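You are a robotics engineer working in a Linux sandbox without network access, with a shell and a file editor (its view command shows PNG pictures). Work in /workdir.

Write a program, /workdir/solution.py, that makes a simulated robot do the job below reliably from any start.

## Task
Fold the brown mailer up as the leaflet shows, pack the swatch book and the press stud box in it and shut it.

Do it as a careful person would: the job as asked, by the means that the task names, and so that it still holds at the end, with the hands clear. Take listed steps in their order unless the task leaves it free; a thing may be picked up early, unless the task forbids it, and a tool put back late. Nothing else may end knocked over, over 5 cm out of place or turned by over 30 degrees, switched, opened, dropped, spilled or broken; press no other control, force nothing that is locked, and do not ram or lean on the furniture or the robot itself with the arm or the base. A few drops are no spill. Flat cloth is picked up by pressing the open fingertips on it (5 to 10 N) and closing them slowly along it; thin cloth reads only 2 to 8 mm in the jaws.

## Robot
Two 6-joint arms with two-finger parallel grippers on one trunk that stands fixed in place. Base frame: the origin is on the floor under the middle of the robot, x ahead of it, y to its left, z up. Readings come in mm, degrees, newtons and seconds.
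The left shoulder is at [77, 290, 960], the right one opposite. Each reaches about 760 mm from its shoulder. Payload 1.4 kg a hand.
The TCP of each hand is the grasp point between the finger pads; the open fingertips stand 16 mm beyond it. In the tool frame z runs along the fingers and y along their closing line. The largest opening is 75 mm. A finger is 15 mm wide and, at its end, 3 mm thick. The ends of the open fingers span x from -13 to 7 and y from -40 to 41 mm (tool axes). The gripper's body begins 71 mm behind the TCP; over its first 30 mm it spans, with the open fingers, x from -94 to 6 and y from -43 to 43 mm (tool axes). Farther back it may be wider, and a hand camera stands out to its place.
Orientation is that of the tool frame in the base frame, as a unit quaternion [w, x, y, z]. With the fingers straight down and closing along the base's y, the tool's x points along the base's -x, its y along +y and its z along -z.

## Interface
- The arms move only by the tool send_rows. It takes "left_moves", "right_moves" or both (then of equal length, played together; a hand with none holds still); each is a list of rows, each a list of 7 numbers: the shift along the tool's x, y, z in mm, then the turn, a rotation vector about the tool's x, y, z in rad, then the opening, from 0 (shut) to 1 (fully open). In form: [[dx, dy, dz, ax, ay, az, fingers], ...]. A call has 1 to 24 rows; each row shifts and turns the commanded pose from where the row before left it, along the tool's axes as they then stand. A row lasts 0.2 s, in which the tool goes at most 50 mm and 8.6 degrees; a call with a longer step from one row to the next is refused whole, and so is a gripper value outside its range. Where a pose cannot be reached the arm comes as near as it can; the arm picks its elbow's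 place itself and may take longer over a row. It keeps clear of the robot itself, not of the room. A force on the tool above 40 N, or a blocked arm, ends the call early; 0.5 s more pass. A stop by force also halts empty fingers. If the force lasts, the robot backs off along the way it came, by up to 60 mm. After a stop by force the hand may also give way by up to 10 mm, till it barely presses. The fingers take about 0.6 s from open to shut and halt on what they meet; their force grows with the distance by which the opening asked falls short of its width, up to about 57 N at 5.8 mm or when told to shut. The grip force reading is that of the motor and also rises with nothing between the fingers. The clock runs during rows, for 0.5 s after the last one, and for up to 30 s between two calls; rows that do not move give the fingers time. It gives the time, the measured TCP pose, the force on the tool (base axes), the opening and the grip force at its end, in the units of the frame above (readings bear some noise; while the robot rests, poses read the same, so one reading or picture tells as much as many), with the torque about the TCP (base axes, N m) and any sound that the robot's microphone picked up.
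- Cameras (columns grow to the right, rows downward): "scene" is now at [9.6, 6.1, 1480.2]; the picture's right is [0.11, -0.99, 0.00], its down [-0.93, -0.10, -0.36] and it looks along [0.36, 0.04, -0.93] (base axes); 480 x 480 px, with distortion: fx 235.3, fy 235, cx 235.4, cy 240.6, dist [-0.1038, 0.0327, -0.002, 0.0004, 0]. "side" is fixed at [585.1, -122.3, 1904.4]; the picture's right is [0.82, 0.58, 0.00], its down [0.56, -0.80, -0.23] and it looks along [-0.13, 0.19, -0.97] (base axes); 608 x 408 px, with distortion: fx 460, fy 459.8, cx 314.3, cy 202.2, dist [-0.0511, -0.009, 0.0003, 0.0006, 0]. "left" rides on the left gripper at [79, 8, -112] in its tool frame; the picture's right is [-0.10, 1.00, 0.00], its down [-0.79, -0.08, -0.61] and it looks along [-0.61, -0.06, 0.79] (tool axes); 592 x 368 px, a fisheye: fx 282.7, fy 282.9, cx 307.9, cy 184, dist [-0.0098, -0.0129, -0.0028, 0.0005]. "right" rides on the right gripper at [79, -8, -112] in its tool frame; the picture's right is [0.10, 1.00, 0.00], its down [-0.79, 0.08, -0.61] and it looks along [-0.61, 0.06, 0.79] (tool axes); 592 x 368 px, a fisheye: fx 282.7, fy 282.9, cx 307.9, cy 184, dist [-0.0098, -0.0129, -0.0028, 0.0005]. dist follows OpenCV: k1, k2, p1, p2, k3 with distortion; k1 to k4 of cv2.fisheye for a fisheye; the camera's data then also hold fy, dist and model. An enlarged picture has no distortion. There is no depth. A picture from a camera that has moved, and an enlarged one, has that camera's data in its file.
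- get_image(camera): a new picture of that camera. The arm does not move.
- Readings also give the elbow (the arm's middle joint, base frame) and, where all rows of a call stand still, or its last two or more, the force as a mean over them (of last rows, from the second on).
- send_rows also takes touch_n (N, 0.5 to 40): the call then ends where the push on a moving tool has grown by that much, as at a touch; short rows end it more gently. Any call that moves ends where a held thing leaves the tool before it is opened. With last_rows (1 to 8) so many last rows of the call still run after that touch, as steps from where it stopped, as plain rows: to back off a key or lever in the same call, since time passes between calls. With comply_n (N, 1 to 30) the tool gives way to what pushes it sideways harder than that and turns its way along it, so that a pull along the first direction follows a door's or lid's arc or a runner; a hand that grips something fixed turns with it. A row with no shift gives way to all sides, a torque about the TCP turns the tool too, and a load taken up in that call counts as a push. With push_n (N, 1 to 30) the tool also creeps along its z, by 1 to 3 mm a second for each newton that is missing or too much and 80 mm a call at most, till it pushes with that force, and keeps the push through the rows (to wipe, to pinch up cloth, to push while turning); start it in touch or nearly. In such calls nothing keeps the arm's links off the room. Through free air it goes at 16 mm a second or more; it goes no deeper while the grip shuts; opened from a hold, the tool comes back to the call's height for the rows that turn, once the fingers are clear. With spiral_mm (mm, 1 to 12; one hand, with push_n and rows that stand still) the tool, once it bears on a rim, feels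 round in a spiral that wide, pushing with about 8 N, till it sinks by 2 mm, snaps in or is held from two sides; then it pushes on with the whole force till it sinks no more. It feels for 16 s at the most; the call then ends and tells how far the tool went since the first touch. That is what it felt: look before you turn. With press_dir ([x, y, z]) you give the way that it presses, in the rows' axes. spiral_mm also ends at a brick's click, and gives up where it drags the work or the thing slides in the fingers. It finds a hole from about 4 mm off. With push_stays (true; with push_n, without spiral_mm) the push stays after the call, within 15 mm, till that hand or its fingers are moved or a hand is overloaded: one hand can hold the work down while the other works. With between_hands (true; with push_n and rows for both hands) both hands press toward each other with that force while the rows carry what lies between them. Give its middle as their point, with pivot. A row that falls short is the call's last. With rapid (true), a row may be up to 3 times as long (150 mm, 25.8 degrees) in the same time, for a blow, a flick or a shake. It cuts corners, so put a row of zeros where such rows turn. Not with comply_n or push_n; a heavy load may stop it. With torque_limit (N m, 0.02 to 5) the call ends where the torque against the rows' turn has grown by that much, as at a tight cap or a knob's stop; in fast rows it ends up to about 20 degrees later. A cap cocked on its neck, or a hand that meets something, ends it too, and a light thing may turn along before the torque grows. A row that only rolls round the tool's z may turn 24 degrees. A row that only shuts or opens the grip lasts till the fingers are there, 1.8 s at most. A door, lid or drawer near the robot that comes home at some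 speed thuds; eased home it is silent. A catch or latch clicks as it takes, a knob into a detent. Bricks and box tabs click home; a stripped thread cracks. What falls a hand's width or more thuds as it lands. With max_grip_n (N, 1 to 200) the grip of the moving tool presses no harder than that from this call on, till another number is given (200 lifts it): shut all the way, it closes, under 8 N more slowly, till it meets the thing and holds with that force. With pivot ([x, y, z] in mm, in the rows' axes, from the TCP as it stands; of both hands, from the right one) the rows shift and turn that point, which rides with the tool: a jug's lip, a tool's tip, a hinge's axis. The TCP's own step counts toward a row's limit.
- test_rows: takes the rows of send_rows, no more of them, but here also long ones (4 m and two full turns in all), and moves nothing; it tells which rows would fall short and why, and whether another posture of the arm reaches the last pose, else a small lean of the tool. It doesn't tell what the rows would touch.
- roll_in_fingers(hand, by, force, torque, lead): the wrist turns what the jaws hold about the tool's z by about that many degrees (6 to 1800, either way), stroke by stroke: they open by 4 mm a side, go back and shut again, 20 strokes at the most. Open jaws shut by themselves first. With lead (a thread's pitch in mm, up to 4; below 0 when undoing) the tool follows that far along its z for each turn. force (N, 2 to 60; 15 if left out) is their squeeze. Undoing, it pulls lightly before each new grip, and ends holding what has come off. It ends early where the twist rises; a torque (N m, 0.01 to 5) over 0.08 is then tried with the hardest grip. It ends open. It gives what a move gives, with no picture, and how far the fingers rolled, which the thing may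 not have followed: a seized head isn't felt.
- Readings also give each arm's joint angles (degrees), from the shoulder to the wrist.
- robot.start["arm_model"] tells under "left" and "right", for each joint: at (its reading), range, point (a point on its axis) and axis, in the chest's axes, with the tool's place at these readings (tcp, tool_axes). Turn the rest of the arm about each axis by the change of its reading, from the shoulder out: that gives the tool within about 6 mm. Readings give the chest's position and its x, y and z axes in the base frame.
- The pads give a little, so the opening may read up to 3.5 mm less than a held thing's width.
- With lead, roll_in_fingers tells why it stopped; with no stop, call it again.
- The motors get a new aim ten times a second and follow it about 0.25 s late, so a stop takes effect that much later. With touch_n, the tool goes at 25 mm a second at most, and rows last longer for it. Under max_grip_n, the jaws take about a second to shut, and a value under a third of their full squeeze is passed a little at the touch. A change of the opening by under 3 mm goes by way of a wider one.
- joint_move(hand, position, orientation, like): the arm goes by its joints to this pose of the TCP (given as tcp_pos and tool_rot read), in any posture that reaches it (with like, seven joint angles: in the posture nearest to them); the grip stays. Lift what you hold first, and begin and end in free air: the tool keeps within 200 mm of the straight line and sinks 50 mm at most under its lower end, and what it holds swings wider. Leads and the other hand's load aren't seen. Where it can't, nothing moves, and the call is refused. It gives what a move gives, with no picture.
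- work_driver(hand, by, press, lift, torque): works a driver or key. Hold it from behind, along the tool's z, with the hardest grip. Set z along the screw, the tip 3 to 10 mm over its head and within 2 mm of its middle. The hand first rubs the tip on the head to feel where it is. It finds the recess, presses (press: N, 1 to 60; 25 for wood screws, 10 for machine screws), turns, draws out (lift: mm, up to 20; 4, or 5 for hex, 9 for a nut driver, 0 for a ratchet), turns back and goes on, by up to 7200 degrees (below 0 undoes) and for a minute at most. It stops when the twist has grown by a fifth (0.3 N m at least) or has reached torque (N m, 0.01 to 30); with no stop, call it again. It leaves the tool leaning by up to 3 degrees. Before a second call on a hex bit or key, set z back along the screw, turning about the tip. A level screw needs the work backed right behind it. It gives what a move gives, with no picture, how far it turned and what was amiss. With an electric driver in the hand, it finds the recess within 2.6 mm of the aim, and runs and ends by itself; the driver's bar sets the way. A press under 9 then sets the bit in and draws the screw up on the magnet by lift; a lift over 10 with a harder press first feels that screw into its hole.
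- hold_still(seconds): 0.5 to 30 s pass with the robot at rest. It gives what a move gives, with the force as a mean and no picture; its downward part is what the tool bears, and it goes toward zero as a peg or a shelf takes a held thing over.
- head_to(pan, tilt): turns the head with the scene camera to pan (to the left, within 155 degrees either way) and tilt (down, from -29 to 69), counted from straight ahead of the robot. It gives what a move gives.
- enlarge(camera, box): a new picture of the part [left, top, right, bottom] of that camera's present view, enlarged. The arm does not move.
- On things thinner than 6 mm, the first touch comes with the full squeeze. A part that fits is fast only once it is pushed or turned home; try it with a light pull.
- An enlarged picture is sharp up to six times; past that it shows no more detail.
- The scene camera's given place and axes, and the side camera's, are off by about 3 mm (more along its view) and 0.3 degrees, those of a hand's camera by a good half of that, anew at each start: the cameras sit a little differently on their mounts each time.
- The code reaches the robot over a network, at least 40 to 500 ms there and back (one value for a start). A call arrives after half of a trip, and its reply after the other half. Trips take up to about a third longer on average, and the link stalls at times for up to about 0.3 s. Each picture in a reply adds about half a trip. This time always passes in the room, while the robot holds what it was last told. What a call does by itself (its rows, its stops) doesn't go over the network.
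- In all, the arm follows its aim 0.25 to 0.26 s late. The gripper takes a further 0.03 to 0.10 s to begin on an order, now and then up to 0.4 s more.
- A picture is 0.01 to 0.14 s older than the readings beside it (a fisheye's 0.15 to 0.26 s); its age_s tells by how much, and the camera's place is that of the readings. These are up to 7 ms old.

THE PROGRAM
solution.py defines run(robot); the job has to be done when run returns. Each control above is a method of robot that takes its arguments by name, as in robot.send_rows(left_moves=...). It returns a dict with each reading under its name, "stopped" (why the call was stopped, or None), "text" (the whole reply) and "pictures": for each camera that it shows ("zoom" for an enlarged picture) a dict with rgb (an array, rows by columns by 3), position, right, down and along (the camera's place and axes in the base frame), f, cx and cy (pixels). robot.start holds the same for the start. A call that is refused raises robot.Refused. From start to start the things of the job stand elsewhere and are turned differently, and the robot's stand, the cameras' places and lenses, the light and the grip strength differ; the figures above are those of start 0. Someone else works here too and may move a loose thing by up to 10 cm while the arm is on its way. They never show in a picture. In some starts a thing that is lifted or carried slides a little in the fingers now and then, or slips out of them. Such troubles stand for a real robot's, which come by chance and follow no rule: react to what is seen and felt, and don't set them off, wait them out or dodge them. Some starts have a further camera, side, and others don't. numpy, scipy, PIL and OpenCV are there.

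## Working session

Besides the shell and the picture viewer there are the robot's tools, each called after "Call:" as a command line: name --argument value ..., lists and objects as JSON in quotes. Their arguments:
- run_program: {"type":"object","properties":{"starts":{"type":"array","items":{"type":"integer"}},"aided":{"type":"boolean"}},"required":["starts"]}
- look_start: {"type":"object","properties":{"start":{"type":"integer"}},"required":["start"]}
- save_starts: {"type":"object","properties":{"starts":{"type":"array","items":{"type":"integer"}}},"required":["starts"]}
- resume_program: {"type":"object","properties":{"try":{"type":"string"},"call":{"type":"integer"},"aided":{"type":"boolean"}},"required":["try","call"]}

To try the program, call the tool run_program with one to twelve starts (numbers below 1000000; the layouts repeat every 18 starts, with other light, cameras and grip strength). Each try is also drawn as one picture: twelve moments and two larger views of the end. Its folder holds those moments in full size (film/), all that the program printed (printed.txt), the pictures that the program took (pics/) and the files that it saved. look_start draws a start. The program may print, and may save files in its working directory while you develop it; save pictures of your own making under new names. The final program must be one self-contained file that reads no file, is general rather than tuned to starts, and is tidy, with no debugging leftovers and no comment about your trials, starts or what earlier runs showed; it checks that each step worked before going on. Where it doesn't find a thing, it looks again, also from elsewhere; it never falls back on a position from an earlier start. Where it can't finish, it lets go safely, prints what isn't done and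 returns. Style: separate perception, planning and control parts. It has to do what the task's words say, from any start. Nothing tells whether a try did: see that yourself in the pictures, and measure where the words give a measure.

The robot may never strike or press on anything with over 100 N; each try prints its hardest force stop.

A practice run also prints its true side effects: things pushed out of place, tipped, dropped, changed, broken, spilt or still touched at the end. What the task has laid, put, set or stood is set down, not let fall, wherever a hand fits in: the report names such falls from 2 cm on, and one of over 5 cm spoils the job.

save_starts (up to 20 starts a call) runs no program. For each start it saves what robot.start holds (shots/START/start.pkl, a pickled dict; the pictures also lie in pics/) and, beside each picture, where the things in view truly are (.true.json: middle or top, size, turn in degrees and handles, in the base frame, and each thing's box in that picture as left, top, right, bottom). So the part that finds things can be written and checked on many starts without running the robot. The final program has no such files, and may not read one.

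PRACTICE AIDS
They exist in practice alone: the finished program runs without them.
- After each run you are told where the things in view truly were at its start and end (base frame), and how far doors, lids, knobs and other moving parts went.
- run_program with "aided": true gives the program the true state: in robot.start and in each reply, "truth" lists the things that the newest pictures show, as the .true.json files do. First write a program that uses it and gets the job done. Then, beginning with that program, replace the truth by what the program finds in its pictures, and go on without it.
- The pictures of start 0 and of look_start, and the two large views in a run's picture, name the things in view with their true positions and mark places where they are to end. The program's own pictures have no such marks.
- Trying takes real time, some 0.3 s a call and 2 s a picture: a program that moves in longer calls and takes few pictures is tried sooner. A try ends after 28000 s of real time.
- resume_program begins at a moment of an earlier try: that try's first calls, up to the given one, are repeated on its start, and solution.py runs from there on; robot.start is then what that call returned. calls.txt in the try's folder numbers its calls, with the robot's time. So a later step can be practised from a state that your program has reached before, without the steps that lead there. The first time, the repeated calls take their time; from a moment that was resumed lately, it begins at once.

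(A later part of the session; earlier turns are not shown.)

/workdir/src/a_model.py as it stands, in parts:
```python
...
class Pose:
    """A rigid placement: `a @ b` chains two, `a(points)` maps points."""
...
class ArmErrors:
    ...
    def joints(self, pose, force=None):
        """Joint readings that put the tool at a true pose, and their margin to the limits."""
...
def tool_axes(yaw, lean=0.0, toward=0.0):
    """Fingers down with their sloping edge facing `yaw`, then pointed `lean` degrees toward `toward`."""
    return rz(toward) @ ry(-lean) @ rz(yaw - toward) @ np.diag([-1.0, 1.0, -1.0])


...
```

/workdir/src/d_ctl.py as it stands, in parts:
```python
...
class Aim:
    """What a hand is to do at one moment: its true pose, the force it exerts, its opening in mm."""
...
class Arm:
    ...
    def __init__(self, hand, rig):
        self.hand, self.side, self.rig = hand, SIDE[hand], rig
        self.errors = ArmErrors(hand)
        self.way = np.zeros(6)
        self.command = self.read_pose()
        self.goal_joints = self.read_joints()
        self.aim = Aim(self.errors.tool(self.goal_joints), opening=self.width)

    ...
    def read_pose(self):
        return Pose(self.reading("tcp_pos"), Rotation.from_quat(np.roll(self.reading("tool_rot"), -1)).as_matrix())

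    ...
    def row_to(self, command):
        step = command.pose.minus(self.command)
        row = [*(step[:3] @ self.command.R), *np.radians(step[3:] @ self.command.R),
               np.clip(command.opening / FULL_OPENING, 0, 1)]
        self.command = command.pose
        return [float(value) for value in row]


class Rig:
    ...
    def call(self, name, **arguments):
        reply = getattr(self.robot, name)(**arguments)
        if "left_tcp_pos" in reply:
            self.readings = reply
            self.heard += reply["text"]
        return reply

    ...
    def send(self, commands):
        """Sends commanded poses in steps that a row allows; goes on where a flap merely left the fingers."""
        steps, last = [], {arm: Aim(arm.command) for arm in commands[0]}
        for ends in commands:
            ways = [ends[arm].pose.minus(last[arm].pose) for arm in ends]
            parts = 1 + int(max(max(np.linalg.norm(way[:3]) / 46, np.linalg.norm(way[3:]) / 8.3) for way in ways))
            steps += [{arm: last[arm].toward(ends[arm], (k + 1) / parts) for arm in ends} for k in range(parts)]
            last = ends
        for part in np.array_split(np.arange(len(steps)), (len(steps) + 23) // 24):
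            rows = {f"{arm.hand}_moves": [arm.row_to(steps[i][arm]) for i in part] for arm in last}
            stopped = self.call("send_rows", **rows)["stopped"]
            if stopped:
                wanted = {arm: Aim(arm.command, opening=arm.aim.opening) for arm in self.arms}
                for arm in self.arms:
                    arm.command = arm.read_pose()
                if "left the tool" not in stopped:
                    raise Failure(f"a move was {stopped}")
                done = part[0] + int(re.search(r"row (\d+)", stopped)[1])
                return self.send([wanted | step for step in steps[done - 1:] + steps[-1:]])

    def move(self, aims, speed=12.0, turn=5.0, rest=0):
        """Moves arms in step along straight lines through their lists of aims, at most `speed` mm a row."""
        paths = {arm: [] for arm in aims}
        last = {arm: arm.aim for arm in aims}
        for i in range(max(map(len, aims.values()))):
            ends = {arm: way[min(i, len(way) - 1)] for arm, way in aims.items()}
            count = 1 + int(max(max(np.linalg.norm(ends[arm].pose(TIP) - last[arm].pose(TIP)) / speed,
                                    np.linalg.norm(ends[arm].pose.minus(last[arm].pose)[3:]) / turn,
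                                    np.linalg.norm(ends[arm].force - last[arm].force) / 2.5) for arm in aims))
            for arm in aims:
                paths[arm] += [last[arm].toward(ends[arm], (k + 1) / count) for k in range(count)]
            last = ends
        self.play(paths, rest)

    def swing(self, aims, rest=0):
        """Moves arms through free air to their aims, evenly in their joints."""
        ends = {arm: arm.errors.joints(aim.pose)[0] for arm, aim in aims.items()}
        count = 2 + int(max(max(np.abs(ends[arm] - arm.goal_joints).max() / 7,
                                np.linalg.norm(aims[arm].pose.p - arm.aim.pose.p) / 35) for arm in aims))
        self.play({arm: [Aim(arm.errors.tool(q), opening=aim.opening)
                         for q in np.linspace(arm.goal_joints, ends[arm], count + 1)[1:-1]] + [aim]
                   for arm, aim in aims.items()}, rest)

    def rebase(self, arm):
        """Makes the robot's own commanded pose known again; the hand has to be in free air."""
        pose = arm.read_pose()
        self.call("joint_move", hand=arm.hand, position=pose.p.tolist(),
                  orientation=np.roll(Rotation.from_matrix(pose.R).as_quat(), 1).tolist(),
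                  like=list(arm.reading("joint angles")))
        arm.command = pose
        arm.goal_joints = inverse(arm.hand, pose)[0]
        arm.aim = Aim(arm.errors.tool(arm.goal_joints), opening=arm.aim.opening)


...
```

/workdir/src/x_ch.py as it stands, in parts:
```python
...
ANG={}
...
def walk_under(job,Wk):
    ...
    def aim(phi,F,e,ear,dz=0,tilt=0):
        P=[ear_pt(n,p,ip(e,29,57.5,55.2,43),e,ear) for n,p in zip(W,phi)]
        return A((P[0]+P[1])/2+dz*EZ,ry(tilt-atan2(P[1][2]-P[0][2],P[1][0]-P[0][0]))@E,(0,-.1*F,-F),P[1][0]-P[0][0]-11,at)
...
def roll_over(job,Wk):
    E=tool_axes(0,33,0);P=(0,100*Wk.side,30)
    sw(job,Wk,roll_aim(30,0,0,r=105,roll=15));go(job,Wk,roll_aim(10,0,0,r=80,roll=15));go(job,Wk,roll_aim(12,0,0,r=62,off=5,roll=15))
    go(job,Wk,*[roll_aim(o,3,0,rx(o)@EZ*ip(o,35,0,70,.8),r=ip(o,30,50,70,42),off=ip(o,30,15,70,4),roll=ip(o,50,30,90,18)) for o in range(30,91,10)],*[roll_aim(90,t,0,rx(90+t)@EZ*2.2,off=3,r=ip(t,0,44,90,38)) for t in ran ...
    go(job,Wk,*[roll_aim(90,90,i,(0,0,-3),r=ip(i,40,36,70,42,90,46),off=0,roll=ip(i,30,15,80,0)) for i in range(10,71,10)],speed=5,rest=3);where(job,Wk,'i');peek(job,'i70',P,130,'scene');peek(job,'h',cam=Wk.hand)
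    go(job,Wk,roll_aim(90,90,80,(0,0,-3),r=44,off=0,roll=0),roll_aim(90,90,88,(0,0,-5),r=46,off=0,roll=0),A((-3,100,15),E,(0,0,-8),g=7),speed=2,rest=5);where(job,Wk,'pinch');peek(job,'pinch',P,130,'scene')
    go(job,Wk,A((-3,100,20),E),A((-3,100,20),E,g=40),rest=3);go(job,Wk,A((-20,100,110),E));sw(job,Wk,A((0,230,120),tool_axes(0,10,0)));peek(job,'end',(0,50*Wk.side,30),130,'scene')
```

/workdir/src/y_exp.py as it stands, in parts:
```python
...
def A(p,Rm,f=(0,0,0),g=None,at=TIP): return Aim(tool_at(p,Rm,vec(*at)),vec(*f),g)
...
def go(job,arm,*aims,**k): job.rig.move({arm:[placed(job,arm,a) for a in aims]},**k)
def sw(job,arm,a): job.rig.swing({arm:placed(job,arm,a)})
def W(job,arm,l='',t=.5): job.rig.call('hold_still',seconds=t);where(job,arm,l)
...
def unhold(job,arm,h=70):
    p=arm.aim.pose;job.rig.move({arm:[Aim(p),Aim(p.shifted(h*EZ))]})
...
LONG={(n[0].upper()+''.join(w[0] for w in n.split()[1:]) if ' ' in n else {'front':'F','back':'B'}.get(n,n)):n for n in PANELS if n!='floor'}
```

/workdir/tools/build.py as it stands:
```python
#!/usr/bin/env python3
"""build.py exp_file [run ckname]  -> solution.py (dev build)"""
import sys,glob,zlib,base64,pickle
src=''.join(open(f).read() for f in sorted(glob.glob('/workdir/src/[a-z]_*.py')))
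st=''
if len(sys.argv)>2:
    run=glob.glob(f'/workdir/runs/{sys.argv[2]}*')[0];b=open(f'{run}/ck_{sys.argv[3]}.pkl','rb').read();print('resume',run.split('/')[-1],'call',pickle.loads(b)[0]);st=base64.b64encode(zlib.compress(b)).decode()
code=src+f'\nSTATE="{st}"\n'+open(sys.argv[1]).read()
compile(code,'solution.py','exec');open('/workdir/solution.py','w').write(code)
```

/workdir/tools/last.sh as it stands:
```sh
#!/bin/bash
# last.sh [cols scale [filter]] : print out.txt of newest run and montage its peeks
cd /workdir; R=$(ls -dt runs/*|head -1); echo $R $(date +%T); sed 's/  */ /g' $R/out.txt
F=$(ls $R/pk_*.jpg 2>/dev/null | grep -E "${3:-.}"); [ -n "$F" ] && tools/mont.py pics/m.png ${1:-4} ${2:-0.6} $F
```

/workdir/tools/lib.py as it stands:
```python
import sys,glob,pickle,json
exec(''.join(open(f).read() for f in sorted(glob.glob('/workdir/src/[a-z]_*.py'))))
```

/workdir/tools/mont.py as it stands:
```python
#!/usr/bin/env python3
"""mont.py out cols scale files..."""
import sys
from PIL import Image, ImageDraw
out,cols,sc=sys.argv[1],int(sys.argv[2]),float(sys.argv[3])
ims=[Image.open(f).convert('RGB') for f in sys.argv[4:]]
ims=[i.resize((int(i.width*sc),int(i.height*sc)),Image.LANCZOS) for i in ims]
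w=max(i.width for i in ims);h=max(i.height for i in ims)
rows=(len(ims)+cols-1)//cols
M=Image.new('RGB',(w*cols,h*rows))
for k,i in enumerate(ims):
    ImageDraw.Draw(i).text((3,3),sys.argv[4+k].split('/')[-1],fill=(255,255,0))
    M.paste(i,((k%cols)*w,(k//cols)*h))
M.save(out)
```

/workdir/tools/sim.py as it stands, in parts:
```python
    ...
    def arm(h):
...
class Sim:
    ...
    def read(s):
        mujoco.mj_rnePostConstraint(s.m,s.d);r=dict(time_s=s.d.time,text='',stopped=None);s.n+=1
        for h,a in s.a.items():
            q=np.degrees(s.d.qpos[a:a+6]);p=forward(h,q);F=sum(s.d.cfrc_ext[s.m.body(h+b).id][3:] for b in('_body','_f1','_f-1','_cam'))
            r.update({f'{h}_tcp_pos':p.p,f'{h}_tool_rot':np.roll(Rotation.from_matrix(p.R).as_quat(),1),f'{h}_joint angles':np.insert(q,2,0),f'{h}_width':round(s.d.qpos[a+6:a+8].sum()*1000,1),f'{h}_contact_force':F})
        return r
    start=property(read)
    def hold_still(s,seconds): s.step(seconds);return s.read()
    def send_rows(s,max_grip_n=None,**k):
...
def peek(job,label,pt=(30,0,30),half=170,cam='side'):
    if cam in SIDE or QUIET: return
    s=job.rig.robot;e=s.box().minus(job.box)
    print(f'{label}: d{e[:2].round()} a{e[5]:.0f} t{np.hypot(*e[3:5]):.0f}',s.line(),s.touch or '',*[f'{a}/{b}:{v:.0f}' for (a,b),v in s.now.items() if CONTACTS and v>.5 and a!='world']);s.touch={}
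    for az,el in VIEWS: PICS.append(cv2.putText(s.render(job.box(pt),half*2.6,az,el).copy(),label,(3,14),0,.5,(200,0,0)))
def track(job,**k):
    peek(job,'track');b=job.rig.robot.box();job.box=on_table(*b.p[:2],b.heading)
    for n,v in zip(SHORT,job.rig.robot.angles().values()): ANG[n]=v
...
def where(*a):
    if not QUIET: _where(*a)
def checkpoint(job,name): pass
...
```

View /workdir/pics/m.png

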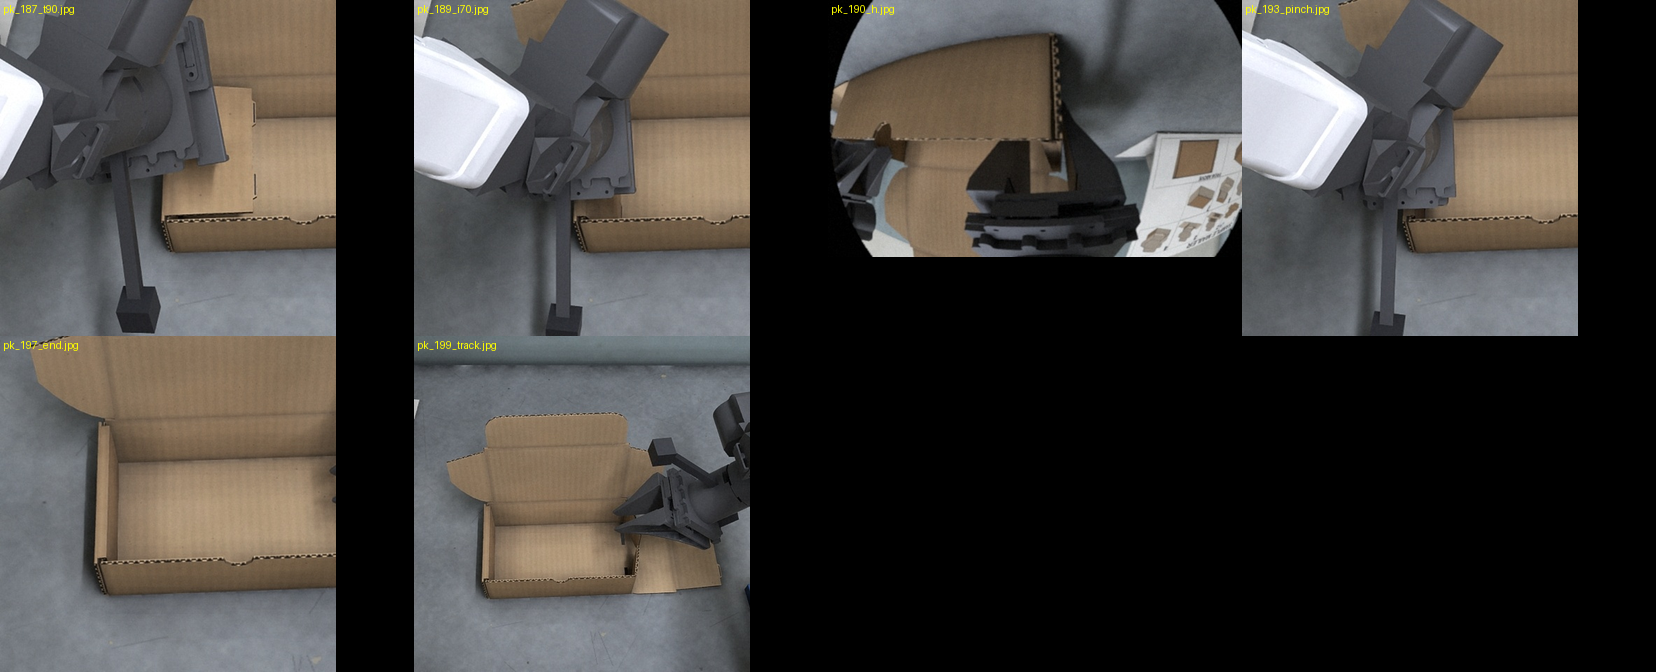

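```bash
cd /workdir && python3 - <<'E'
s=open('src/d_ctl.py').read()
s=s.replace('''                    arm.command = arm.read_pose()
                if "left''','''                    arm.command, arm.unsure = arm.read_pose(), True
                if "left''')
s=s.replace('''        ends = {arm: arm.errors.joints(aim.pose)[0] for arm, aim in aims.items()}
''','''        for arm in aims:
            if getattr(arm, "unsure", True):
                self.rebase(arm)
        ends = {arm: arm.errors.joints(aim.pose)[0] for arm, aim in aims.items()}
''')
s=s.replace('''        arm.command = pose
        arm.goal''','''        arm.command, arm.unsure = pose, False
        arm.goal''')
s=s.replace('''        self.command = self.read_pose()
        self.goal''','''        self.command, self.unsure = self.read_pose(), True
        self.goal''')
open('src/d_ctl.py','w').write(s)
s=open('tools/sim.py').read()
s=s.replace("    def hold_still(s","    def joint_move(s,hand,position,orientation,like): s.cmd[hand]=Pose(position,Rotation.from_quat(np.roll(orientation,-1)).as_matrix());return s.read()\n    def hold_still(s")
open('tools/sim.py','w').write(s)
E
cat >> src/x_ch.py <<'E'
def clamp_wall(job,arm,f=9):
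    E=tool_axes(0,33,0);sw(job,arm,A((-20,100,110),E,g=36));go(job,arm,A((-3,100,30),E));go(job,arm,A((-3,100,18),E,g=14),A((-3,100,15),E,(0,0,-f),g=7),speed=5,rest=2)
def unclamp(job,arm):
    E=tool_axes(0,33,0);go(job,arm,A((-3,100,20),E),A((-3,100,20),E,g=36),rest=3);go(job,arm,A((-20,100,110),E));sw(job,arm,A((0,230,120),tool_axes(0,10,0)))
E
cat > exp/e22.py <<'E'
def experiment(job):
    rig=job.rig;L,R=rig.arms;FB=dict(F=(55,95),B=(55,95))
    sw(job,R,A((0,230,120),tool_axes(80,10,-90)));clamp_wall(job,L);walk_under(job,R);track(job,Ro=(0,50))
    roll_over(job,R);unclamp(job,L)
    ANG.update({LONG[k]:90 for k in 'Ro Rt Ri Rfe Rbe'.split()});track(job,**FB);checkpoint(job,'R')
    W(job,L);W(job,R)
E
tools/build.py exp/e22.py 034 L
```

```text
resume 034_start13 call 199
```

Call:
resume_program --try "034_start13" --call 199 --aided true

```text
start 13: the program ran to its end; ended at 527 s after 38 calls; force stops 0; side effects: none; picture: runs/035_start13/film.png
truly, at the start (base frame, mm): brown mailer middle [373.0, 2.0, 741.0], turned -81.0 degrees; swatch book middle [355.0, 390.0, 748.0], turned 65.0 degrees; brown mailer inside top [377.0, 2.0, 743.0], turned -81.0 degrees; press stud box middle [308.0, -296.0, 749.0], turned 6.0 degrees; brown mailer left wall top middle [347.0, 168.0, 741.0], turned to 0.0 degrees (shut 90.0, open 0.0); brown mailer left inner wall middle [342.0, 200.0, 741.0], turned to 0.0 degrees (shut 90.0, open 0.0); brown mailer left outer wall middle [353.0, 134.0, 741.0], turned to -0.0 degrees (shut 90.0, open 0.0); brown mailer left back ear middle [441.0, 140.0, 741.0], turned to 0.0 degrees (shut 90.0, open 0.0); brown mailer left front ear middle [267.0, 113.0, 741.0], turned to -0.0 degrees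 (shut 90.0, open 0.0); brown mailer right front ear middle [305.0, -136.0, 741.0], turned to -0.0 degrees (shut 90.0, open 0.0); brown mailer right outer wall middle [394.0, -131.0, 741.0], turned to -0.0 degrees (shut 90.0, open 0.0); brown mailer right wall top middle [399.0, -164.0, 741.0], turned to 0.0 degrees (shut 90.0, open 0.0); brown mailer front wall middle [285.0, -12.0, 741.0], turned to 0.0 degrees (shut 90.0, open 0.0); brown mailer left lid wing middle [532.0, 142.0, 741.0], turned to 0.0 degrees (shut 90.0, open 0.0); brown mailer right inner wall middle [404.0, -197.0, 741.0], turned to 0.0 degrees (shut 90.0, open 0.0); brown mailer back wall middle [462.0, 15.0, 741.0], turned to -0.0 degrees (shut 90.0, open 0.0)
truly, at the end (base frame, mm): brown mailer middle [396.0, 3.0, 741.0], turned -87.0 degrees; swatch book middle [356.0, 390.0, 748.0], turned 65.0 degrees; brown mailer inside top [400.0, 3.0, 743.0], turned -87.0 degrees; press stud box middle [308.0, -296.0, 749.0], turned 6.0 degrees; brown mailer left lid wing middle [461.0, 121.0, 860.0], turned to 0.3 degrees (shut 90.0, open 0.0); brown mailer right lid wing middle [471.0, -108.0, 860.0], turned to 1.0 degrees (shut 90.0, open 0.0); brown mailer left wall top middle [391.0, 103.0, 803.0], turned to 83.7 degrees (shut 90.0, open 0.0); brown mailer right wall top middle [400.0, -97.0, 804.0], turned to 69.5 degrees (shut 90.0, open 0.0); brown mailer left outer wall middle [391.0, 106.0, 772.0], turned to 89.5 degrees (shut 90.0, open 0.0); brown mailer right outer wall middle [400.0, -100.0, 772.0], turned to 89.8 degrees (shut 90.0, open 0.0); brown mailer left inner wall middle [391.0, 99.0, 773.0], turned to 95.5 degrees (shut 90.0, open 0.0); brown mailer left front ear middle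 [357.0, 101.0, 772.0], turned to 89.5 degrees (shut 90.0, open 0.0); brown mailer left back ear middle [427.0, 105.0, 773.0], turned to 89.5 degrees (shut 90.0, open 0.0); brown mailer right inner wall middle [400.0, -93.0, 775.0], turned to 108.9 degrees (shut 90.0, open 0.0); brown mailer right front ear middle [366.0, -99.0, 772.0], turned to 89.5 degrees (shut 90.0, open 0.0); brown mailer lid middle [467.0, 6.0, 859.0], turned to -0.6 degrees (shut 90.0, open 0.0)
truly, parts that move: brown mailer left wall top turns from 90 (shut) to 0 (open) degrees: 0 at the start, 0 to 97.9 on the way, 83.7 at the end; brown mailer left inner wall turns from 90 (shut) to 0 (open) degrees: 0 at the start, 0 to 100.6 on the way, 95.5 at the end; brown mailer left outer wall turns from 90 (shut) to 0 (open) degrees: -0 at the start, -0 to 90.3 on the way, 89.5 at the end; brown mailer left back ear turns from 90 (shut) to 0 (open) degrees: 0 at the start, 0 to 89.9 on the way, 89.5 at the end; brown mailer left front ear turns from 90 (shut) to 0 (open) degrees: -0 at the start, -0 to 89.9 on the way, 89.5 at the end; brown mailer right front ear turns from 90 (shut) to 0 (open) degrees: -0 at the start, -0 to 89.9 on the way, 89.5 at the end; brown mailer right outer wall turns from 90 (shut) to 0 (open) degrees: -0 at the start, -0 to 90.3 on the way, 89.8 at the end; brown mailer right wall top turns from 90 (shut) to 0 (open) degrees: 0 at the start, 0 to 91.3 on the way, 69.5 at the end
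```

```bash
cd /workdir && tools/last.sh 4 0.7 'outer|t90|end|track'
```

```text
runs/035_start13 19:28:14
 r touch tip [ 1.6 -245.5 2.2] err [-0.4 1.4 0.7] F [ 0.3 2.9 -0.6] w 60.0
 r outer tip [ 0.9 -147. 99.4] err [ 0.9 -0.8 0.8] F [-0.9 0.9 0.5] w 60.0
[211] outer box d[-3. 4. 3.] a-0 t1 F=87 Lbe=90 Lfe=90 Li=97 Lo=90 Lt=84 Rbe=85 Rfe=86 Ri=7 Ro=62 Rt=8 Rw=1
[213] track [397.8 0.2] 2.27 [1. 0. 0.] 0.88/400 F=89 B=85 Lfe=90 Lbe=90 Lo=89 Lt=90(84) Li=90(97) Rfe=80 Rbe=80(76) Ro=28
 r t90 tip [ -0.1 -84.9 59.8] err [ 1.8 -3.3 0.8] F [-0.7 0.5 -2.4] w 48.0
[219] t90 box d[-3. 2. 1.] a-0 t0 F=87 Lbe=90 Lfe=90 Li=97 Lo=90 Lt=84 Rbe=90 Rfe=90 Ri=11 Ro=90 Rt=83 Rw=1
 r i tip [ -3. -93.6 21.6] err [-1.1 -0.5 0.4] F [ 0.2 0.4 -2. ] w 24.4
[221] i70 box d[-3. 2. 1.] a-0 t0 B=84 F=87 Lbe=90 Lfe=90 Li=97 Lo=90 Lt=84 Rbe=90 Rfe=90 Ri=70 Ro=90 Rt=91
[222] h box d[-3. 2. 1.] a-0 t0 B=84 F=87 Lbe=90 Lfe=90 Li=97 Lo=90 Lt=84 Rfe=90 Ri=70 Ro=90 Rt=91 Rw=1
 # 223 send_rows stopped in row 6 (right hand): the held thing left the tool; the commanded pose is now the measured one {'stopped in row 6 (right hand)': 'the held thing left the tool; the commanded pose is now the measured one'} []
 r pinch tip [ -7.3 -97.3 10.6] err [-4.3 2.7 -4.4] F [-1.1 -1. -6.4] w 9.0
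[225] pinch box d[-2. 3. 1.] a1 t0 B=84 F=87 Lbe=90 Lfe=90 Li=97 Lo=90 Lt=84 Rfe=90 Ri=110 Ro=90 Rt=70
[230] end box d[-2. 3. 1.] a1 t0 B=84 F=87 Lbe=90 Lfe=90 Li=96 Lo=90 Lt=84 Ro=90 Rt=70 Rw=1
[235] track [399.2 0.8] 2.41 [ 0. -0. -1.] 0.96/520 F=86 B=85 Lfe=90 Lbe=90 Lo=89 Lt=90(84) Li=90(96) Rfe=90 Rbe=90 Ro=90 Rt=90(70) Ri=89(109)
== CK R call 235 t 523.1
 l tip [ -0.9 228.5 119.2] err [-0. -1. -0.8] F [1.2 0. 0.1] w 36.0
 r tip [ -2.8 -230.4 120.3] err [-0.8 0. 0.3] F [ 1.2 -0.1 0.2] w 40.0
```

View /workdir/pics/m.png

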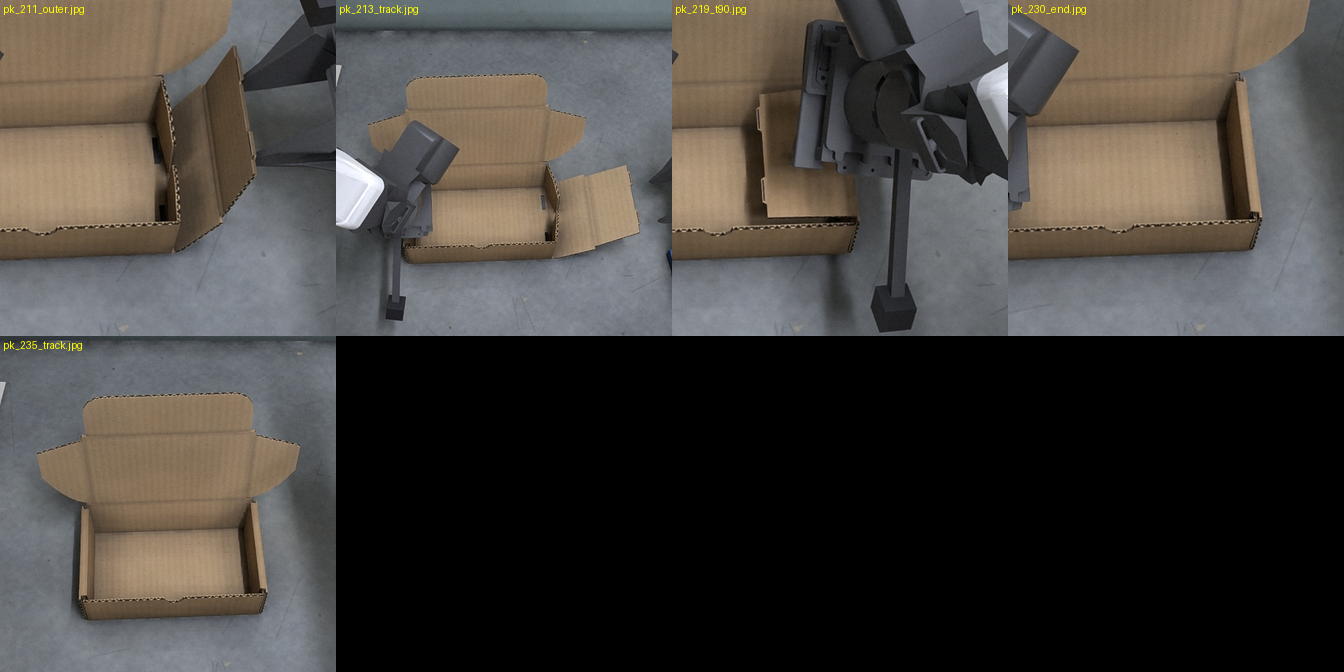

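```bash
cd /workdir && cat > exp/e22.py <<'E'
def experiment(job):
    rig=job.rig;L,R=rig.arms;FB=dict(F=(55,95),B=(55,95))
    peek(job,'pre',(0,-95,20),60,'scene')
    E=tool_axes(90,38,-90);at=(-22,0,0)
    sw(job,R,A((0,100,100),E,g=45,at=at));go(job,R,A((0,97,72),E,at=at));go(job,R,A((0,97,65),E,at=at),speed=4)
    for f in(3,6,9,13): go(job,R,A((0,97,65),E,(0,0,-f),at=at),rest=3);where(job,R,str(f))
    peek(job,'on',(0,-95,20),60,'scene')
    unhold(job,R,50);sw(job,R,A((0,230,120),tool_axes(0,10,0)));peek(job,'post',(0,-95,20),60,'scene');track(job,**FB);checkpoint(job,'R')
E
tools/build.py exp/e22.py 035 R
```

```text
resume 035_start13 call 235
```

Call:
resume_program --try "035_start13" --call 235 --aided true

```text
start 13: the program ran to its end; ended at 544 s after 13 calls; force stops 0; side effects: none; picture: runs/036_start13/film.png
truly, at the start (base frame, mm): brown mailer middle [373.0, 2.0, 741.0], turned -81.0 degrees; swatch book middle [355.0, 390.0, 748.0], turned 65.0 degrees; brown mailer inside top [377.0, 2.0, 743.0], turned -81.0 degrees; press stud box middle [308.0, -296.0, 749.0], turned 6.0 degrees; brown mailer left wall top middle [347.0, 168.0, 741.0], turned to 0.0 degrees (shut 90.0, open 0.0); brown mailer left inner wall middle [342.0, 200.0, 741.0], turned to 0.0 degrees (shut 90.0, open 0.0); brown mailer left outer wall middle [353.0, 134.0, 741.0], turned to -0.0 degrees (shut 90.0, open 0.0); brown mailer left back ear middle [441.0, 140.0, 741.0], turned to 0.0 degrees (shut 90.0, open 0.0); brown mailer left front ear middle [267.0, 113.0, 741.0], turned to -0.0 degrees (shut 90.0, open 0.0); brown mailer right front ear middle [305.0, -136.0, 741.0], turned to -0.0 degrees (shut 90.0, open 0.0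); brown mailer right outer wall middle [394.0, -131.0, 741.0], turned to -0.0 degrees (shut 90.0, open 0.0); brown mailer right wall top middle [399.0, -164.0, 741.0], turned to 0.0 degrees (shut 90.0, open 0.0); brown mailer front wall middle [285.0, -12.0, 741.0], turned to 0.0 degrees (shut 90.0, open 0.0); brown mailer left lid wing middle [532.0, 142.0, 741.0], turned to 0.0 degrees (shut 90.0, open 0.0); brown mailer right inner wall middle [404.0, -197.0, 741.0], turned to 0.0 degrees (shut 90.0, open 0.0); brown mailer back wall middle [462.0, 15.0, 741.0], turned to -0.0 degrees (shut 90.0, open 0.0)
truly, at the end (base frame, mm): brown mailer middle [396.0, 3.0, 741.0], turned -87.0 degrees; swatch book middle [356.0, 390.0, 748.0], turned 65.0 degrees; brown mailer inside top [400.0, 3.0, 743.0], turned -87.0 degrees; press stud box middle [308.0, -296.0, 749.0], turned 6.0 degrees; brown mailer left lid wing middle [461.0, 121.0, 860.0], turned to 0.3 degrees (shut 90.0, open 0.0); brown mailer right lid wing middle [471.0, -108.0, 860.0], turned to 1.0 degrees (shut 90.0, open 0.0); brown mailer left wall top middle [391.0, 103.0, 803.0], turned to 83.8 degrees (shut 90.0, open 0.0); brown mailer right wall top middle [400.0, -97.0, 804.0], turned to 69.8 degrees (shut 90.0, open 0.0); brown mailer left outer wall middle [391.0, 106.0, 772.0], turned to 89.5 degrees (shut 90.0, open 0.0); brown mailer right outer wall middle [400.0, -100.0, 772.0], turned to 89.8 degrees (shut 90.0, open 0.0); brown mailer left inner wall middle [391.0, 99.0, 773.0], turned to 95.5 degrees (shut 90.0, open 0.0); brown mailer right inner wall middle [400.0, -93.0, 775.0], turned to 108.3 degrees (shut 90.0, open 0.0); brown mailer left front ear middle [357.0, 101.0, 772.0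], turned to 89.5 degrees (shut 90.0, open 0.0); brown mailer left back ear middle [427.0, 105.0, 773.0], turned to 89.5 degrees (shut 90.0, open 0.0); brown mailer right front ear middle [366.0, -99.0, 772.0], turned to 89.5 degrees (shut 90.0, open 0.0); brown mailer right back ear middle [436.0, -95.0, 773.0], turned to 89.5 degrees (shut 90.0, open 0.0)
truly, parts that move: brown mailer left wall top turns from 90 (shut) to 0 (open) degrees: 0 at the start, 0 to 83.9 on the way, 83.8 at the end; brown mailer left inner wall turns from 90 (shut) to 0 (open) degrees: 0 at the start, 0 to 96.8 on the way, 95.5 at the end; brown mailer left outer wall turns from 90 (shut) to 0 (open) degrees: -0 at the start, -0 to 90.3 on the way, 89.5 at the end; brown mailer left back ear turns from 90 (shut) to 0 (open) degrees: 0 at the start, 0 to 89.9 on the way, 89.5 at the end; brown mailer left front ear turns from 90 (shut) to 0 (open) degrees: -0 at the start, -0 to 89.8 on the way, 89.5 at the end; brown mailer right front ear turns from 90 (shut) to 0 (open) degrees: -0 at the start, -0 to 89.9 on the way, 89.5 at the end; brown mailer right outer wall turns from 90 (shut) to 0 (open) degrees: -0 at the start, -0 to 90.3 on the way, 89.8 at the end; brown mailer right wall top turns from 90 (shut) to 0 (open) degrees: 0 at the start, 0 to 91.3 on the way, 69.8 at the end
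```

```bash
cd /workdir && tools/last.sh 3 1 'pre|on|post'
```

```text
runs/036_start13 19:32:05
[236] pre box d[-3. 2. 1.] a1 t0 Lbe=90 Lfe=90 Li=96 Lo=90 Lt=84 Rbe=90 Rfe=90 Ri=109 Ro=90 Rt=70 Rw=1
 r 3 tip [ 1.2 -70.2 66.9] err [ 1.2 -0.3 1. ] F [ 1. 0.4 -5.6] w 45.2
 r 6 tip [ 2.6 -69.7 67.3] err [2.6 0.1 1.3] F [-0.1 0.7 -8.6] w 45.2
 r 9 tip [ 2.7 -69.6 68. ] err [2.7 0.2 2. ] F [ -0.1 0.2 -11.9] w 45.0
 r 13 tip [ 2.8 -69.2 68.5] err [2.8 0.6 2.6] F [ 0.2 0.5 -16.4] w 45.0
[244] on box d[-3. 2. 1.] a1 t0 B=84 F=87 Lo=90 Lt=84 Rbe=90 Rfe=90 Ri=108 Ro=90 Rt=70 Rw=1
[247] post box d[-3. 2. 1.] a1 t0 Lbe=90 Lfe=90 Li=96 Lo=90 Lt=84 Rbe=90 Rfe=90 Ri=108 Ro=90 Rt=70 Rw=1
[248] track [399.1 0.7] 2.49 [ 0. -0. -1.] 0.94/512 F=86 B=85 Lfe=90 Lbe=90 Lo=88 Lt=90(84) Li=90(96) Rfe=90 Rbe=90 Ro=90 Rt=90(70) Ri=89(108)
== CK R call 248 t 543.5
```

View /workdir/pics/m.png

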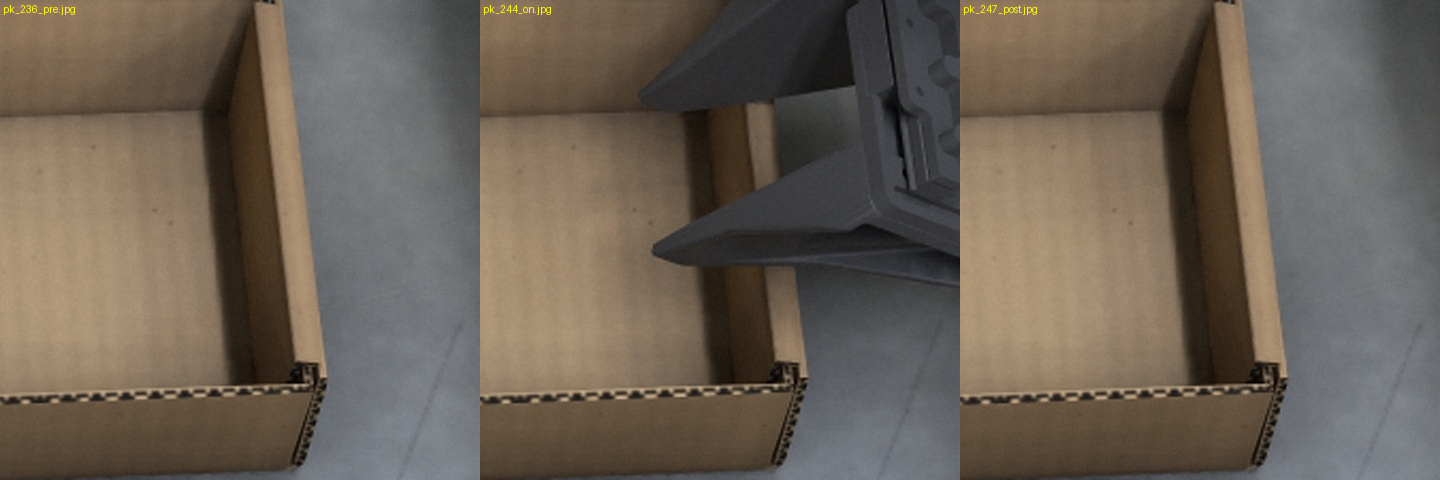

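```bash
cd /workdir && python3 - <<'E'
s=open('src/d_ctl.py').read()
s=s.replace('''    def move(self, aims''','''    def grip(self, arm, opening, force=200):
        """Opens or shuts the fingers on the spot; they press no harder than `force` from now on."""
        arm.aim.opening = opening
        rows = [arm.row_to(Aim(arm.command, opening=opening))] * 2
        self.call("send_rows", max_grip_n=force, **{f"{arm.hand}_moves": rows})

    def move(self, aims''')
open('src/d_ctl.py','w').write(s)
E
cat > exp/e22.py <<'E'
def experiment(job):
    rig=job.rig;L,R=rig.arms;FB=dict(F=(55,95),B=(55,95))
    E=tool_axes(0,33,0);sw(job,R,A((-20,100,110),E,g=36));go(job,R,A((-3,100,30),E))
    for f in(5,9):
        rig.heard='';go(job,R,A((-3,100,26),E,g=18),speed=5);rig.grip(R,0,f);peek(job,'light',(0,-95,20),60,'scene')
        go(job,R,A((-3,100,26),E,(0,0,-f)),A((-3,100,10),E,(0,0,-f)),speed=4,rest=2);where(job,R);peek(job,'stroke',(0,-95,20),60,'scene')
        go(job,R,A((-3,100,14),E));rig.grip(R,18)
        if 'click' in rig.heard: break
    unclamp(job,R);track(job,**FB);checkpoint(job,'R')
E
tools/build.py exp/e22.py 035 R
```

```text
resume 035_start13 call 235
```

Call:
resume_program --try "035_start13" --call 235 --aided true

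```text
start 13: the program ran to its end; ended at 552 s after 20 calls; force stops 0; side effects: none; picture: runs/037_start13/film.png
truly, at the start (base frame, mm): brown mailer middle [373.0, 2.0, 741.0], turned -81.0 degrees; swatch book middle [355.0, 390.0, 748.0], turned 65.0 degrees; brown mailer inside top [377.0, 2.0, 743.0], turned -81.0 degrees; press stud box middle [308.0, -296.0, 749.0], turned 6.0 degrees; brown mailer left wall top middle [347.0, 168.0, 741.0], turned to 0.0 degrees (shut 90.0, open 0.0); brown mailer left inner wall middle [342.0, 200.0, 741.0], turned to 0.0 degrees (shut 90.0, open 0.0); brown mailer left outer wall middle [353.0, 134.0, 741.0], turned to -0.0 degrees (shut 90.0, open 0.0); brown mailer left back ear middle [441.0, 140.0, 741.0], turned to 0.0 degrees (shut 90.0, open 0.0); brown mailer left front ear middle [267.0, 113.0, 741.0], turned to -0.0 degrees (shut 90.0, open 0.0); brown mailer right front ear middle [305.0, -136.0, 741.0], turned to -0.0 degrees (shut 90.0, open 0.0); brown mailer right outer wall middle [394.0, -131.0, 741.0], turned to -0.0 degrees (shut 90.0, open 0.0); brown mailer right wall top middle [399.0, -164.0, 741.0], turned to 0.0 degrees (shut 90.0, open 0.0); brown mailer front wall middle [285.0, -12.0, 741.0], turned to 0.0 degrees (shut 90.0, open 0.0); brown mailer left lid wing middle [532.0, 142.0, 741.0], turned to 0.0 degrees (shut 90.0, open 0.0); brown mailer right inner wall middle [404.0, -197.0, 741.0], turned to 0.0 degrees (shut 90.0, open 0.0); brown mailer back wall middle [462.0, 15.0, 741.0], turned to -0.0 degrees (shut 90.0, open 0.0)
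truly, at the end (base frame, mm): brown mailer middle [398.0, 4.0, 741.0], turned -87.0 degrees; swatch book middle [356.0, 390.0, 748.0], turned 65.0 degrees; brown mailer inside top [402.0, 4.0, 743.0], turned -87.0 degrees; press stud box middle [308.0, -296.0, 749.0], turned 6.0 degrees; brown mailer left lid wing middle [463.0, 122.0, 860.0], turned to 0.3 degrees (shut 90.0, open 0.0); brown mailer right lid wing middle [474.0, -107.0, 860.0], turned to 1.0 degrees (shut 90.0, open 0.0); brown mailer left wall top middle [393.0, 104.0, 803.0], turned to 83.8 degrees (shut 90.0, open 0.0); brown mailer right wall top middle [403.0, -96.0, 803.0], turned to 80.8 degrees (shut 90.0, open 0.0); brown mailer left outer wall middle [393.0, 108.0, 772.0], turned to 89.5 degrees (shut 90.0, open 0.0); brown mailer left inner wall middle [394.0, 100.0, 773.0], turned to 95.5 degrees (shut 90.0, open 0.0); brown mailer right outer wall middle [403.0, -99.0, 772.0], turned to 89.6 degrees (shut 90.0, open 0.0); brown mailer left front ear middle [359.0, 102.0, 772.0], turned to 89.5 degrees (shut 90.0, open 0.0); brown mailer left back ear middle [429.0, 106.0, 773.0], turned to 89.5 degrees (shut 90.0, open 0.0); brown mailer right inner wall middle [403.0, -92.0, 774.0], turned to 98.4 degrees (shut 90.0, open 0.0); brown mailer right front ear middle [369.0, -98.0, 772.0], turned to 89.5 degrees (shut 90.0, open 0.0); brown mailer right back ear middle [439.0, -94.0, 773.0], turned to 89.5 degrees (shut 90.0, open 0.0)
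truly, parts that move: brown mailer left wall top turns from 90 (shut) to 0 (open) degrees: 0 at the start, 0 to 83.8 on the way, 83.8 at the end; brown mailer left inner wall turns from 90 (shut) to 0 (open) degrees: 0 at the start, 0 to 95.5 on the way, 95.5 at the end; brown mailer left outer wall turns from 90 (shut) to 0 (open) degrees: -0 at the start, -0 to 89.5 on the way, 89.5 at the end; brown mailer left back ear turns from 90 (shut) to 0 (open) degrees: 0 at the start, 0 to 89.5 on the way, 89.5 at the end; brown mailer left front ear turns from 90 (shut) to 0 (open) degrees: -0 at the start, -0 to 89.5 on the way, 89.5 at the end; brown mailer right front ear turns from 90 (shut) to 0 (open) degrees: -0 at the start, -0 to 89.8 on the way, 89.5 at the end; brown mailer right outer wall turns from 90 (shut) to 0 (open) degrees: -0 at the start, -0 to 90.3 on the way, 89.6 at the end; brown mailer right wall top turns from 90 (shut) to 0 (open) degrees: 0 at the start, 0 to 81.4 on the way, 80.8 at the end
```

```bash
cd /workdir && tools/last.sh 3 1 'track'
```

```text
runs/037_start13 19:33:58
[240] light box d[-3. 3. 2.] a1 t0 B=84 F=87 Lo=90 Lt=84 Rbe=90 Rfe=90 Ri=110 Ro=90 Rt=70 Rw=1
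 r tip [ -2.8 -99.2 25.2] err [ 0.2 0.8 15.2] F [ 6.6 2.2 -18.6] w 9.0
[242] stroke box d[-3. 3. 1.] a1 t0 B=84 F=87 Lo=90 Lt=84 Rbe=90 Rfe=90 Ri=105 Ro=90 Rt=76 Rw=1
[247] light box d[-0. 2. 2.] a1 t0 B=84 F=87 Lo=90 Lt=84 Rbe=90 Rfe=90 Ri=104 Ro=90 Rt=76 Rw=1
 # 248 send_rows None {'heard': 'click, click'} []
 r tip [ 2.4 -96.9 16.3] err [5.4 3.1 6.3] F [ 1.8 0.3 -13.3] w 9.2
[249] stroke box d[-0. 4. 1.] a1 t0 B=84 F=87 Lo=90 Lt=84 Rbe=90 Rfe=90 Ri=99 Ro=90 Rt=81 Rw=1
[255] track [401.8 1.7] 2.64 [ 1. -0. -0.] 0.95/520 F=86 B=85 Lfe=90 Lbe=90 Lo=88 Lt=90(84) Li=90(96) Rfe=90 Rbe=90 Ro=89 Rt=90(81) Ri=90(98)
== CK R call 255 t 551.6
```

```bash
cd /workdir; cat > exp/e22.py <<'E'
def experiment(job):
    rig=job.rig;L,R=rig.arms;FB=dict(F=(55,95),B=(55,95))
    E=tool_axes(0,52,0);sw(job,R,A((10,100,100),E,g=36));go(job,R,A((28,100,30),E))
    go(job,R,A((28,100,26),E,g=18),speed=5);go(job,R,A((28,100,24),E,g=8.8),rest=2);where(job,R);peek(job,'light',(0,-95,20),60,'scene')
    for f in (3,8,13): go(job,R,A((28,100,15),E,(0,0,-f)),speed=4,rest=2);where(job,R);peek(job,'stroke',(0,-95,20),100,'scene')
    peek(job,'hh',cam='right');go(job,R,A((28,100,20),E));go(job,R,A((28,100,20),E,g=36),rest=2);go(job,R,A((10,100,100),E));sw(job,R,A((0,230,120),tool_axes(0,10,0)))
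    track(job,**FB);checkpoint(job,'R')
E
tools/dry.py exp/e22.py 035 R | grep -E "margin|dry|Err"; tools/build.py exp/e22.py 035 R
```

```text
[4] ['r'] margin 39 [ 37.  31. 136. -32. 115.  24.] hands 99 cmd 99 low 21 jump 1 plate 91 (5, 'right outer', array([  0.,  -9., -29.])) 
[4] ['r'] margin 39 [ 37.  31. 136. -32. 115.  24.] hands 99 cmd 99 low 19 jump 0 plate 90 (1, 'right outer', array([ -5.,  -4., -39.])) 
[5] ['r'] margin 39 [ 37.  33. 136. -34. 114.  24.] hands 99 cmd 99 low 10 jump 1 plate 85 (1, 'right outer', array([ -5.,  -4., -39.])) 
[5] ['r'] margin 39 [ 37.  33. 136. -33. 114.  24.] hands 99 cmd 99 low 10 jump 0 plate 85 (1, 'right outer', array([ -5.,  -4., -39.])) 
[5] ['r'] margin 39 [ 37.  33. 136. -33. 114.  24.] hands 99 cmd 99 low 10 jump 0 plate 85 (1, 'right outer', array([ -5.,  -4., -39.])) 
[6] ['r'] margin 39 [ 37.  33. 136. -33. 114.  24.] hands 99 cmd 99 low 11 jump 0 plate 85 (1, 'right outer', array([ -5.,  -4., -39.])) 
[6] ['r'] margin 39 [ 37.  32. 136. -33. 115.  24.] hands 99 cmd 99 low 15 jump 0 plate 88 (6, 'right outer', array([  7.,  -4., -71.])) 
dry ok, time 21
resume 035_start13 call 235
```

Call:
resume_program --try "035_start13" --call 235 --aided true

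```text
start 13: the program ran to its end; ended at 546 s after 17 calls; force stops 0; side effects: none; picture: runs/038_start13/film.png
truly, at the start (base frame, mm): brown mailer middle [373.0, 2.0, 741.0], turned -81.0 degrees; swatch book middle [355.0, 390.0, 748.0], turned 65.0 degrees; brown mailer inside top [377.0, 2.0, 743.0], turned -81.0 degrees; press stud box middle [308.0, -296.0, 749.0], turned 6.0 degrees; brown mailer left wall top middle [347.0, 168.0, 741.0], turned to 0.0 degrees (shut 90.0, open 0.0); brown mailer left inner wall middle [342.0, 200.0, 741.0], turned to 0.0 degrees (shut 90.0, open 0.0); brown mailer left outer wall middle [353.0, 134.0, 741.0], turned to -0.0 degrees (shut 90.0, open 0.0); brown mailer left back ear middle [441.0, 140.0, 741.0], turned to 0.0 degrees (shut 90.0, open 0.0); brown mailer left front ear middle [267.0, 113.0, 741.0], turned to -0.0 degrees (shut 90.0, open 0.0); brown mailer right front ear middle [305.0, -136.0, 741.0], turned to -0.0 degrees (shut 90.0, open 0.0); brown mailer right outer wall middle [394.0, -131.0, 741.0], turned to -0.0 degrees (shut 90.0, open 0.0); brown mailer right wall top middle [399.0, -164.0, 741.0], turned to 0.0 degrees (shut 90.0, open 0.0); brown mailer front wall middle [285.0, -12.0, 741.0], turned to 0.0 degrees (shut 90.0, open 0.0); brown mailer left lid wing middle [532.0, 142.0, 741.0], turned to 0.0 degrees (shut 90.0, open 0.0); brown mailer right inner wall middle [404.0, -197.0, 741.0], turned to 0.0 degrees (shut 90.0, open 0.0); brown mailer back wall middle [462.0, 15.0, 741.0], turned to -0.0 degrees (shut 90.0, open 0.0)
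truly, at the end (base frame, mm): brown mailer middle [398.0, 4.0, 741.0], turned -87.0 degrees; swatch book middle [356.0, 390.0, 748.0], turned 65.0 degrees; brown mailer inside top [402.0, 4.0, 743.0], turned -87.0 degrees; press stud box middle [308.0, -296.0, 749.0], turned 6.0 degrees; brown mailer left lid wing middle [464.0, 122.0, 860.0], turned to 0.3 degrees (shut 90.0, open 0.0); brown mailer right lid wing middle [474.0, -107.0, 860.0], turned to 1.0 degrees (shut 90.0, open 0.0); brown mailer left wall top middle [394.0, 104.0, 803.0], turned to 83.8 degrees (shut 90.0, open 0.0); brown mailer right wall top middle [403.0, -96.0, 803.0], turned to 80.0 degrees (shut 90.0, open 0.0); brown mailer left outer wall middle [393.0, 108.0, 772.0], turned to 89.5 degrees (shut 90.0, open 0.0); brown mailer right outer wall middle [403.0, -99.0, 772.0], turned to 89.6 degrees (shut 90.0, open 0.0); brown mailer left inner wall middle [394.0, 100.0, 773.0], turned to 95.5 degrees (shut 90.0, open 0.0); brown mailer left front ear middle [359.0, 103.0, 772.0], turned to 89.5 degrees (shut 90.0, open 0.0); brown mailer left back ear middle [429.0, 106.0, 773.0], turned to 89.5 degrees (shut 90.0, open 0.0); brown mailer right inner wall middle [403.0, -92.0, 774.0], turned to 99.2 degrees (shut 90.0, open 0.0); brown mailer right front ear middle [368.0, -98.0, 772.0], turned to 89.5 degrees (shut 90.0, open 0.0); brown mailer right back ear middle [438.0, -94.0, 773.0], turned to 89.5 degrees (shut 90.0, open 0.0)
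truly, parts that move: brown mailer left wall top turns from 90 (shut) to 0 (open) degrees: 0 at the start, 0 to 83.8 on the way, 83.8 at the end; brown mailer left inner wall turns from 90 (shut) to 0 (open) degrees: 0 at the start, 0 to 95.5 on the way, 95.5 at the end; brown mailer left outer wall turns from 90 (shut) to 0 (open) degrees: -0 at the start, -0 to 89.5 on the way, 89.5 at the end; brown mailer left back ear turns from 90 (shut) to 0 (open) degrees: 0 at the start, 0 to 89.5 on the way, 89.5 at the end; brown mailer left front ear turns from 90 (shut) to 0 (open) degrees: -0 at the start, -0 to 89.5 on the way, 89.5 at the end; brown mailer right front ear turns from 90 (shut) to 0 (open) degrees: -0 at the start, -0 to 89.6 on the way, 89.5 at the end; brown mailer right outer wall turns from 90 (shut) to 0 (open) degrees: -0 at the start, -0 to 89.9 on the way, 89.6 at the end; brown mailer right wall top turns from 90 (shut) to 0 (open) degrees: 0 at the start, 0 to 80.4 on the way, 80 at the end
```

```bash
cd /workdir && tools/last.sh 3 1 'hh'
```

```text
runs/038_start13 19:35:59
 r tip [ 29. -98.4 25.7] err [1. 1.6 1.7] F [ 1.2 0.5 -2.5] w 9.2
[240] light box d[-2. 3. 1.] a1 t0 B=84 F=87 Lo=90 Lt=84 Rbe=90 Rfe=90 Ri=110 Ro=90 Rt=70 Rw=1
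 r tip [ 32.9 -97.9 23.6] err [4.9 2.1 8.6] F [ 3.1 1. -7.4] w 9.2
[242] stroke box d[-0. 4. 1.] a1 t0 B=84 F=87 Lo=90 Lt=84 Rbe=90 Rfe=90 Ri=103 Ro=90 Rt=78 Rw=1
 # 243 send_rows None {'heard': 'click, click'} []
 r tip [ 36.3 -96.1 25.5] err [ 8.3 3.9 10.5] F [ 2.4 0.5 -14.2] w 9.2
[244] stroke box d[-0. 4. 1.] a1 t0 B=84 F=87 Lo=90 Lt=84 Rbe=90 Rfe=90 Ri=100 Ro=90 Rt=80 Rw=1
 r tip [ 36.8 -95.3 26.5] err [ 8.8 4.7 11.5] F [ 0.7 0.2 -18.6] w 9.2
[246] stroke box d[-0. 4. 1.] a1 t0 B=84 F=87 Lo=90 Lt=84 Rbe=90 Rfe=90 Ri=100 Ro=90 Rt=80 Rw=1
[247] hh box d[-0. 4. 1.] a1 t0 B=84 F=87 Lo=90 Lt=84 Rbe=90 Rfe=90 Ri=100 Ro=90 Rt=80 Rw=1
[252] track [401.7 1.8] 2.47 [ 1. -0. -1.] 0.93/520 F=86 B=86 Lfe=90 Lbe=90 Lo=88 Lt=90(84) Li=90(96) Rfe=90 Rbe=90 Ro=89 Rt=90(80) Ri=90(99)
== CK R call 252 t 545.2
```

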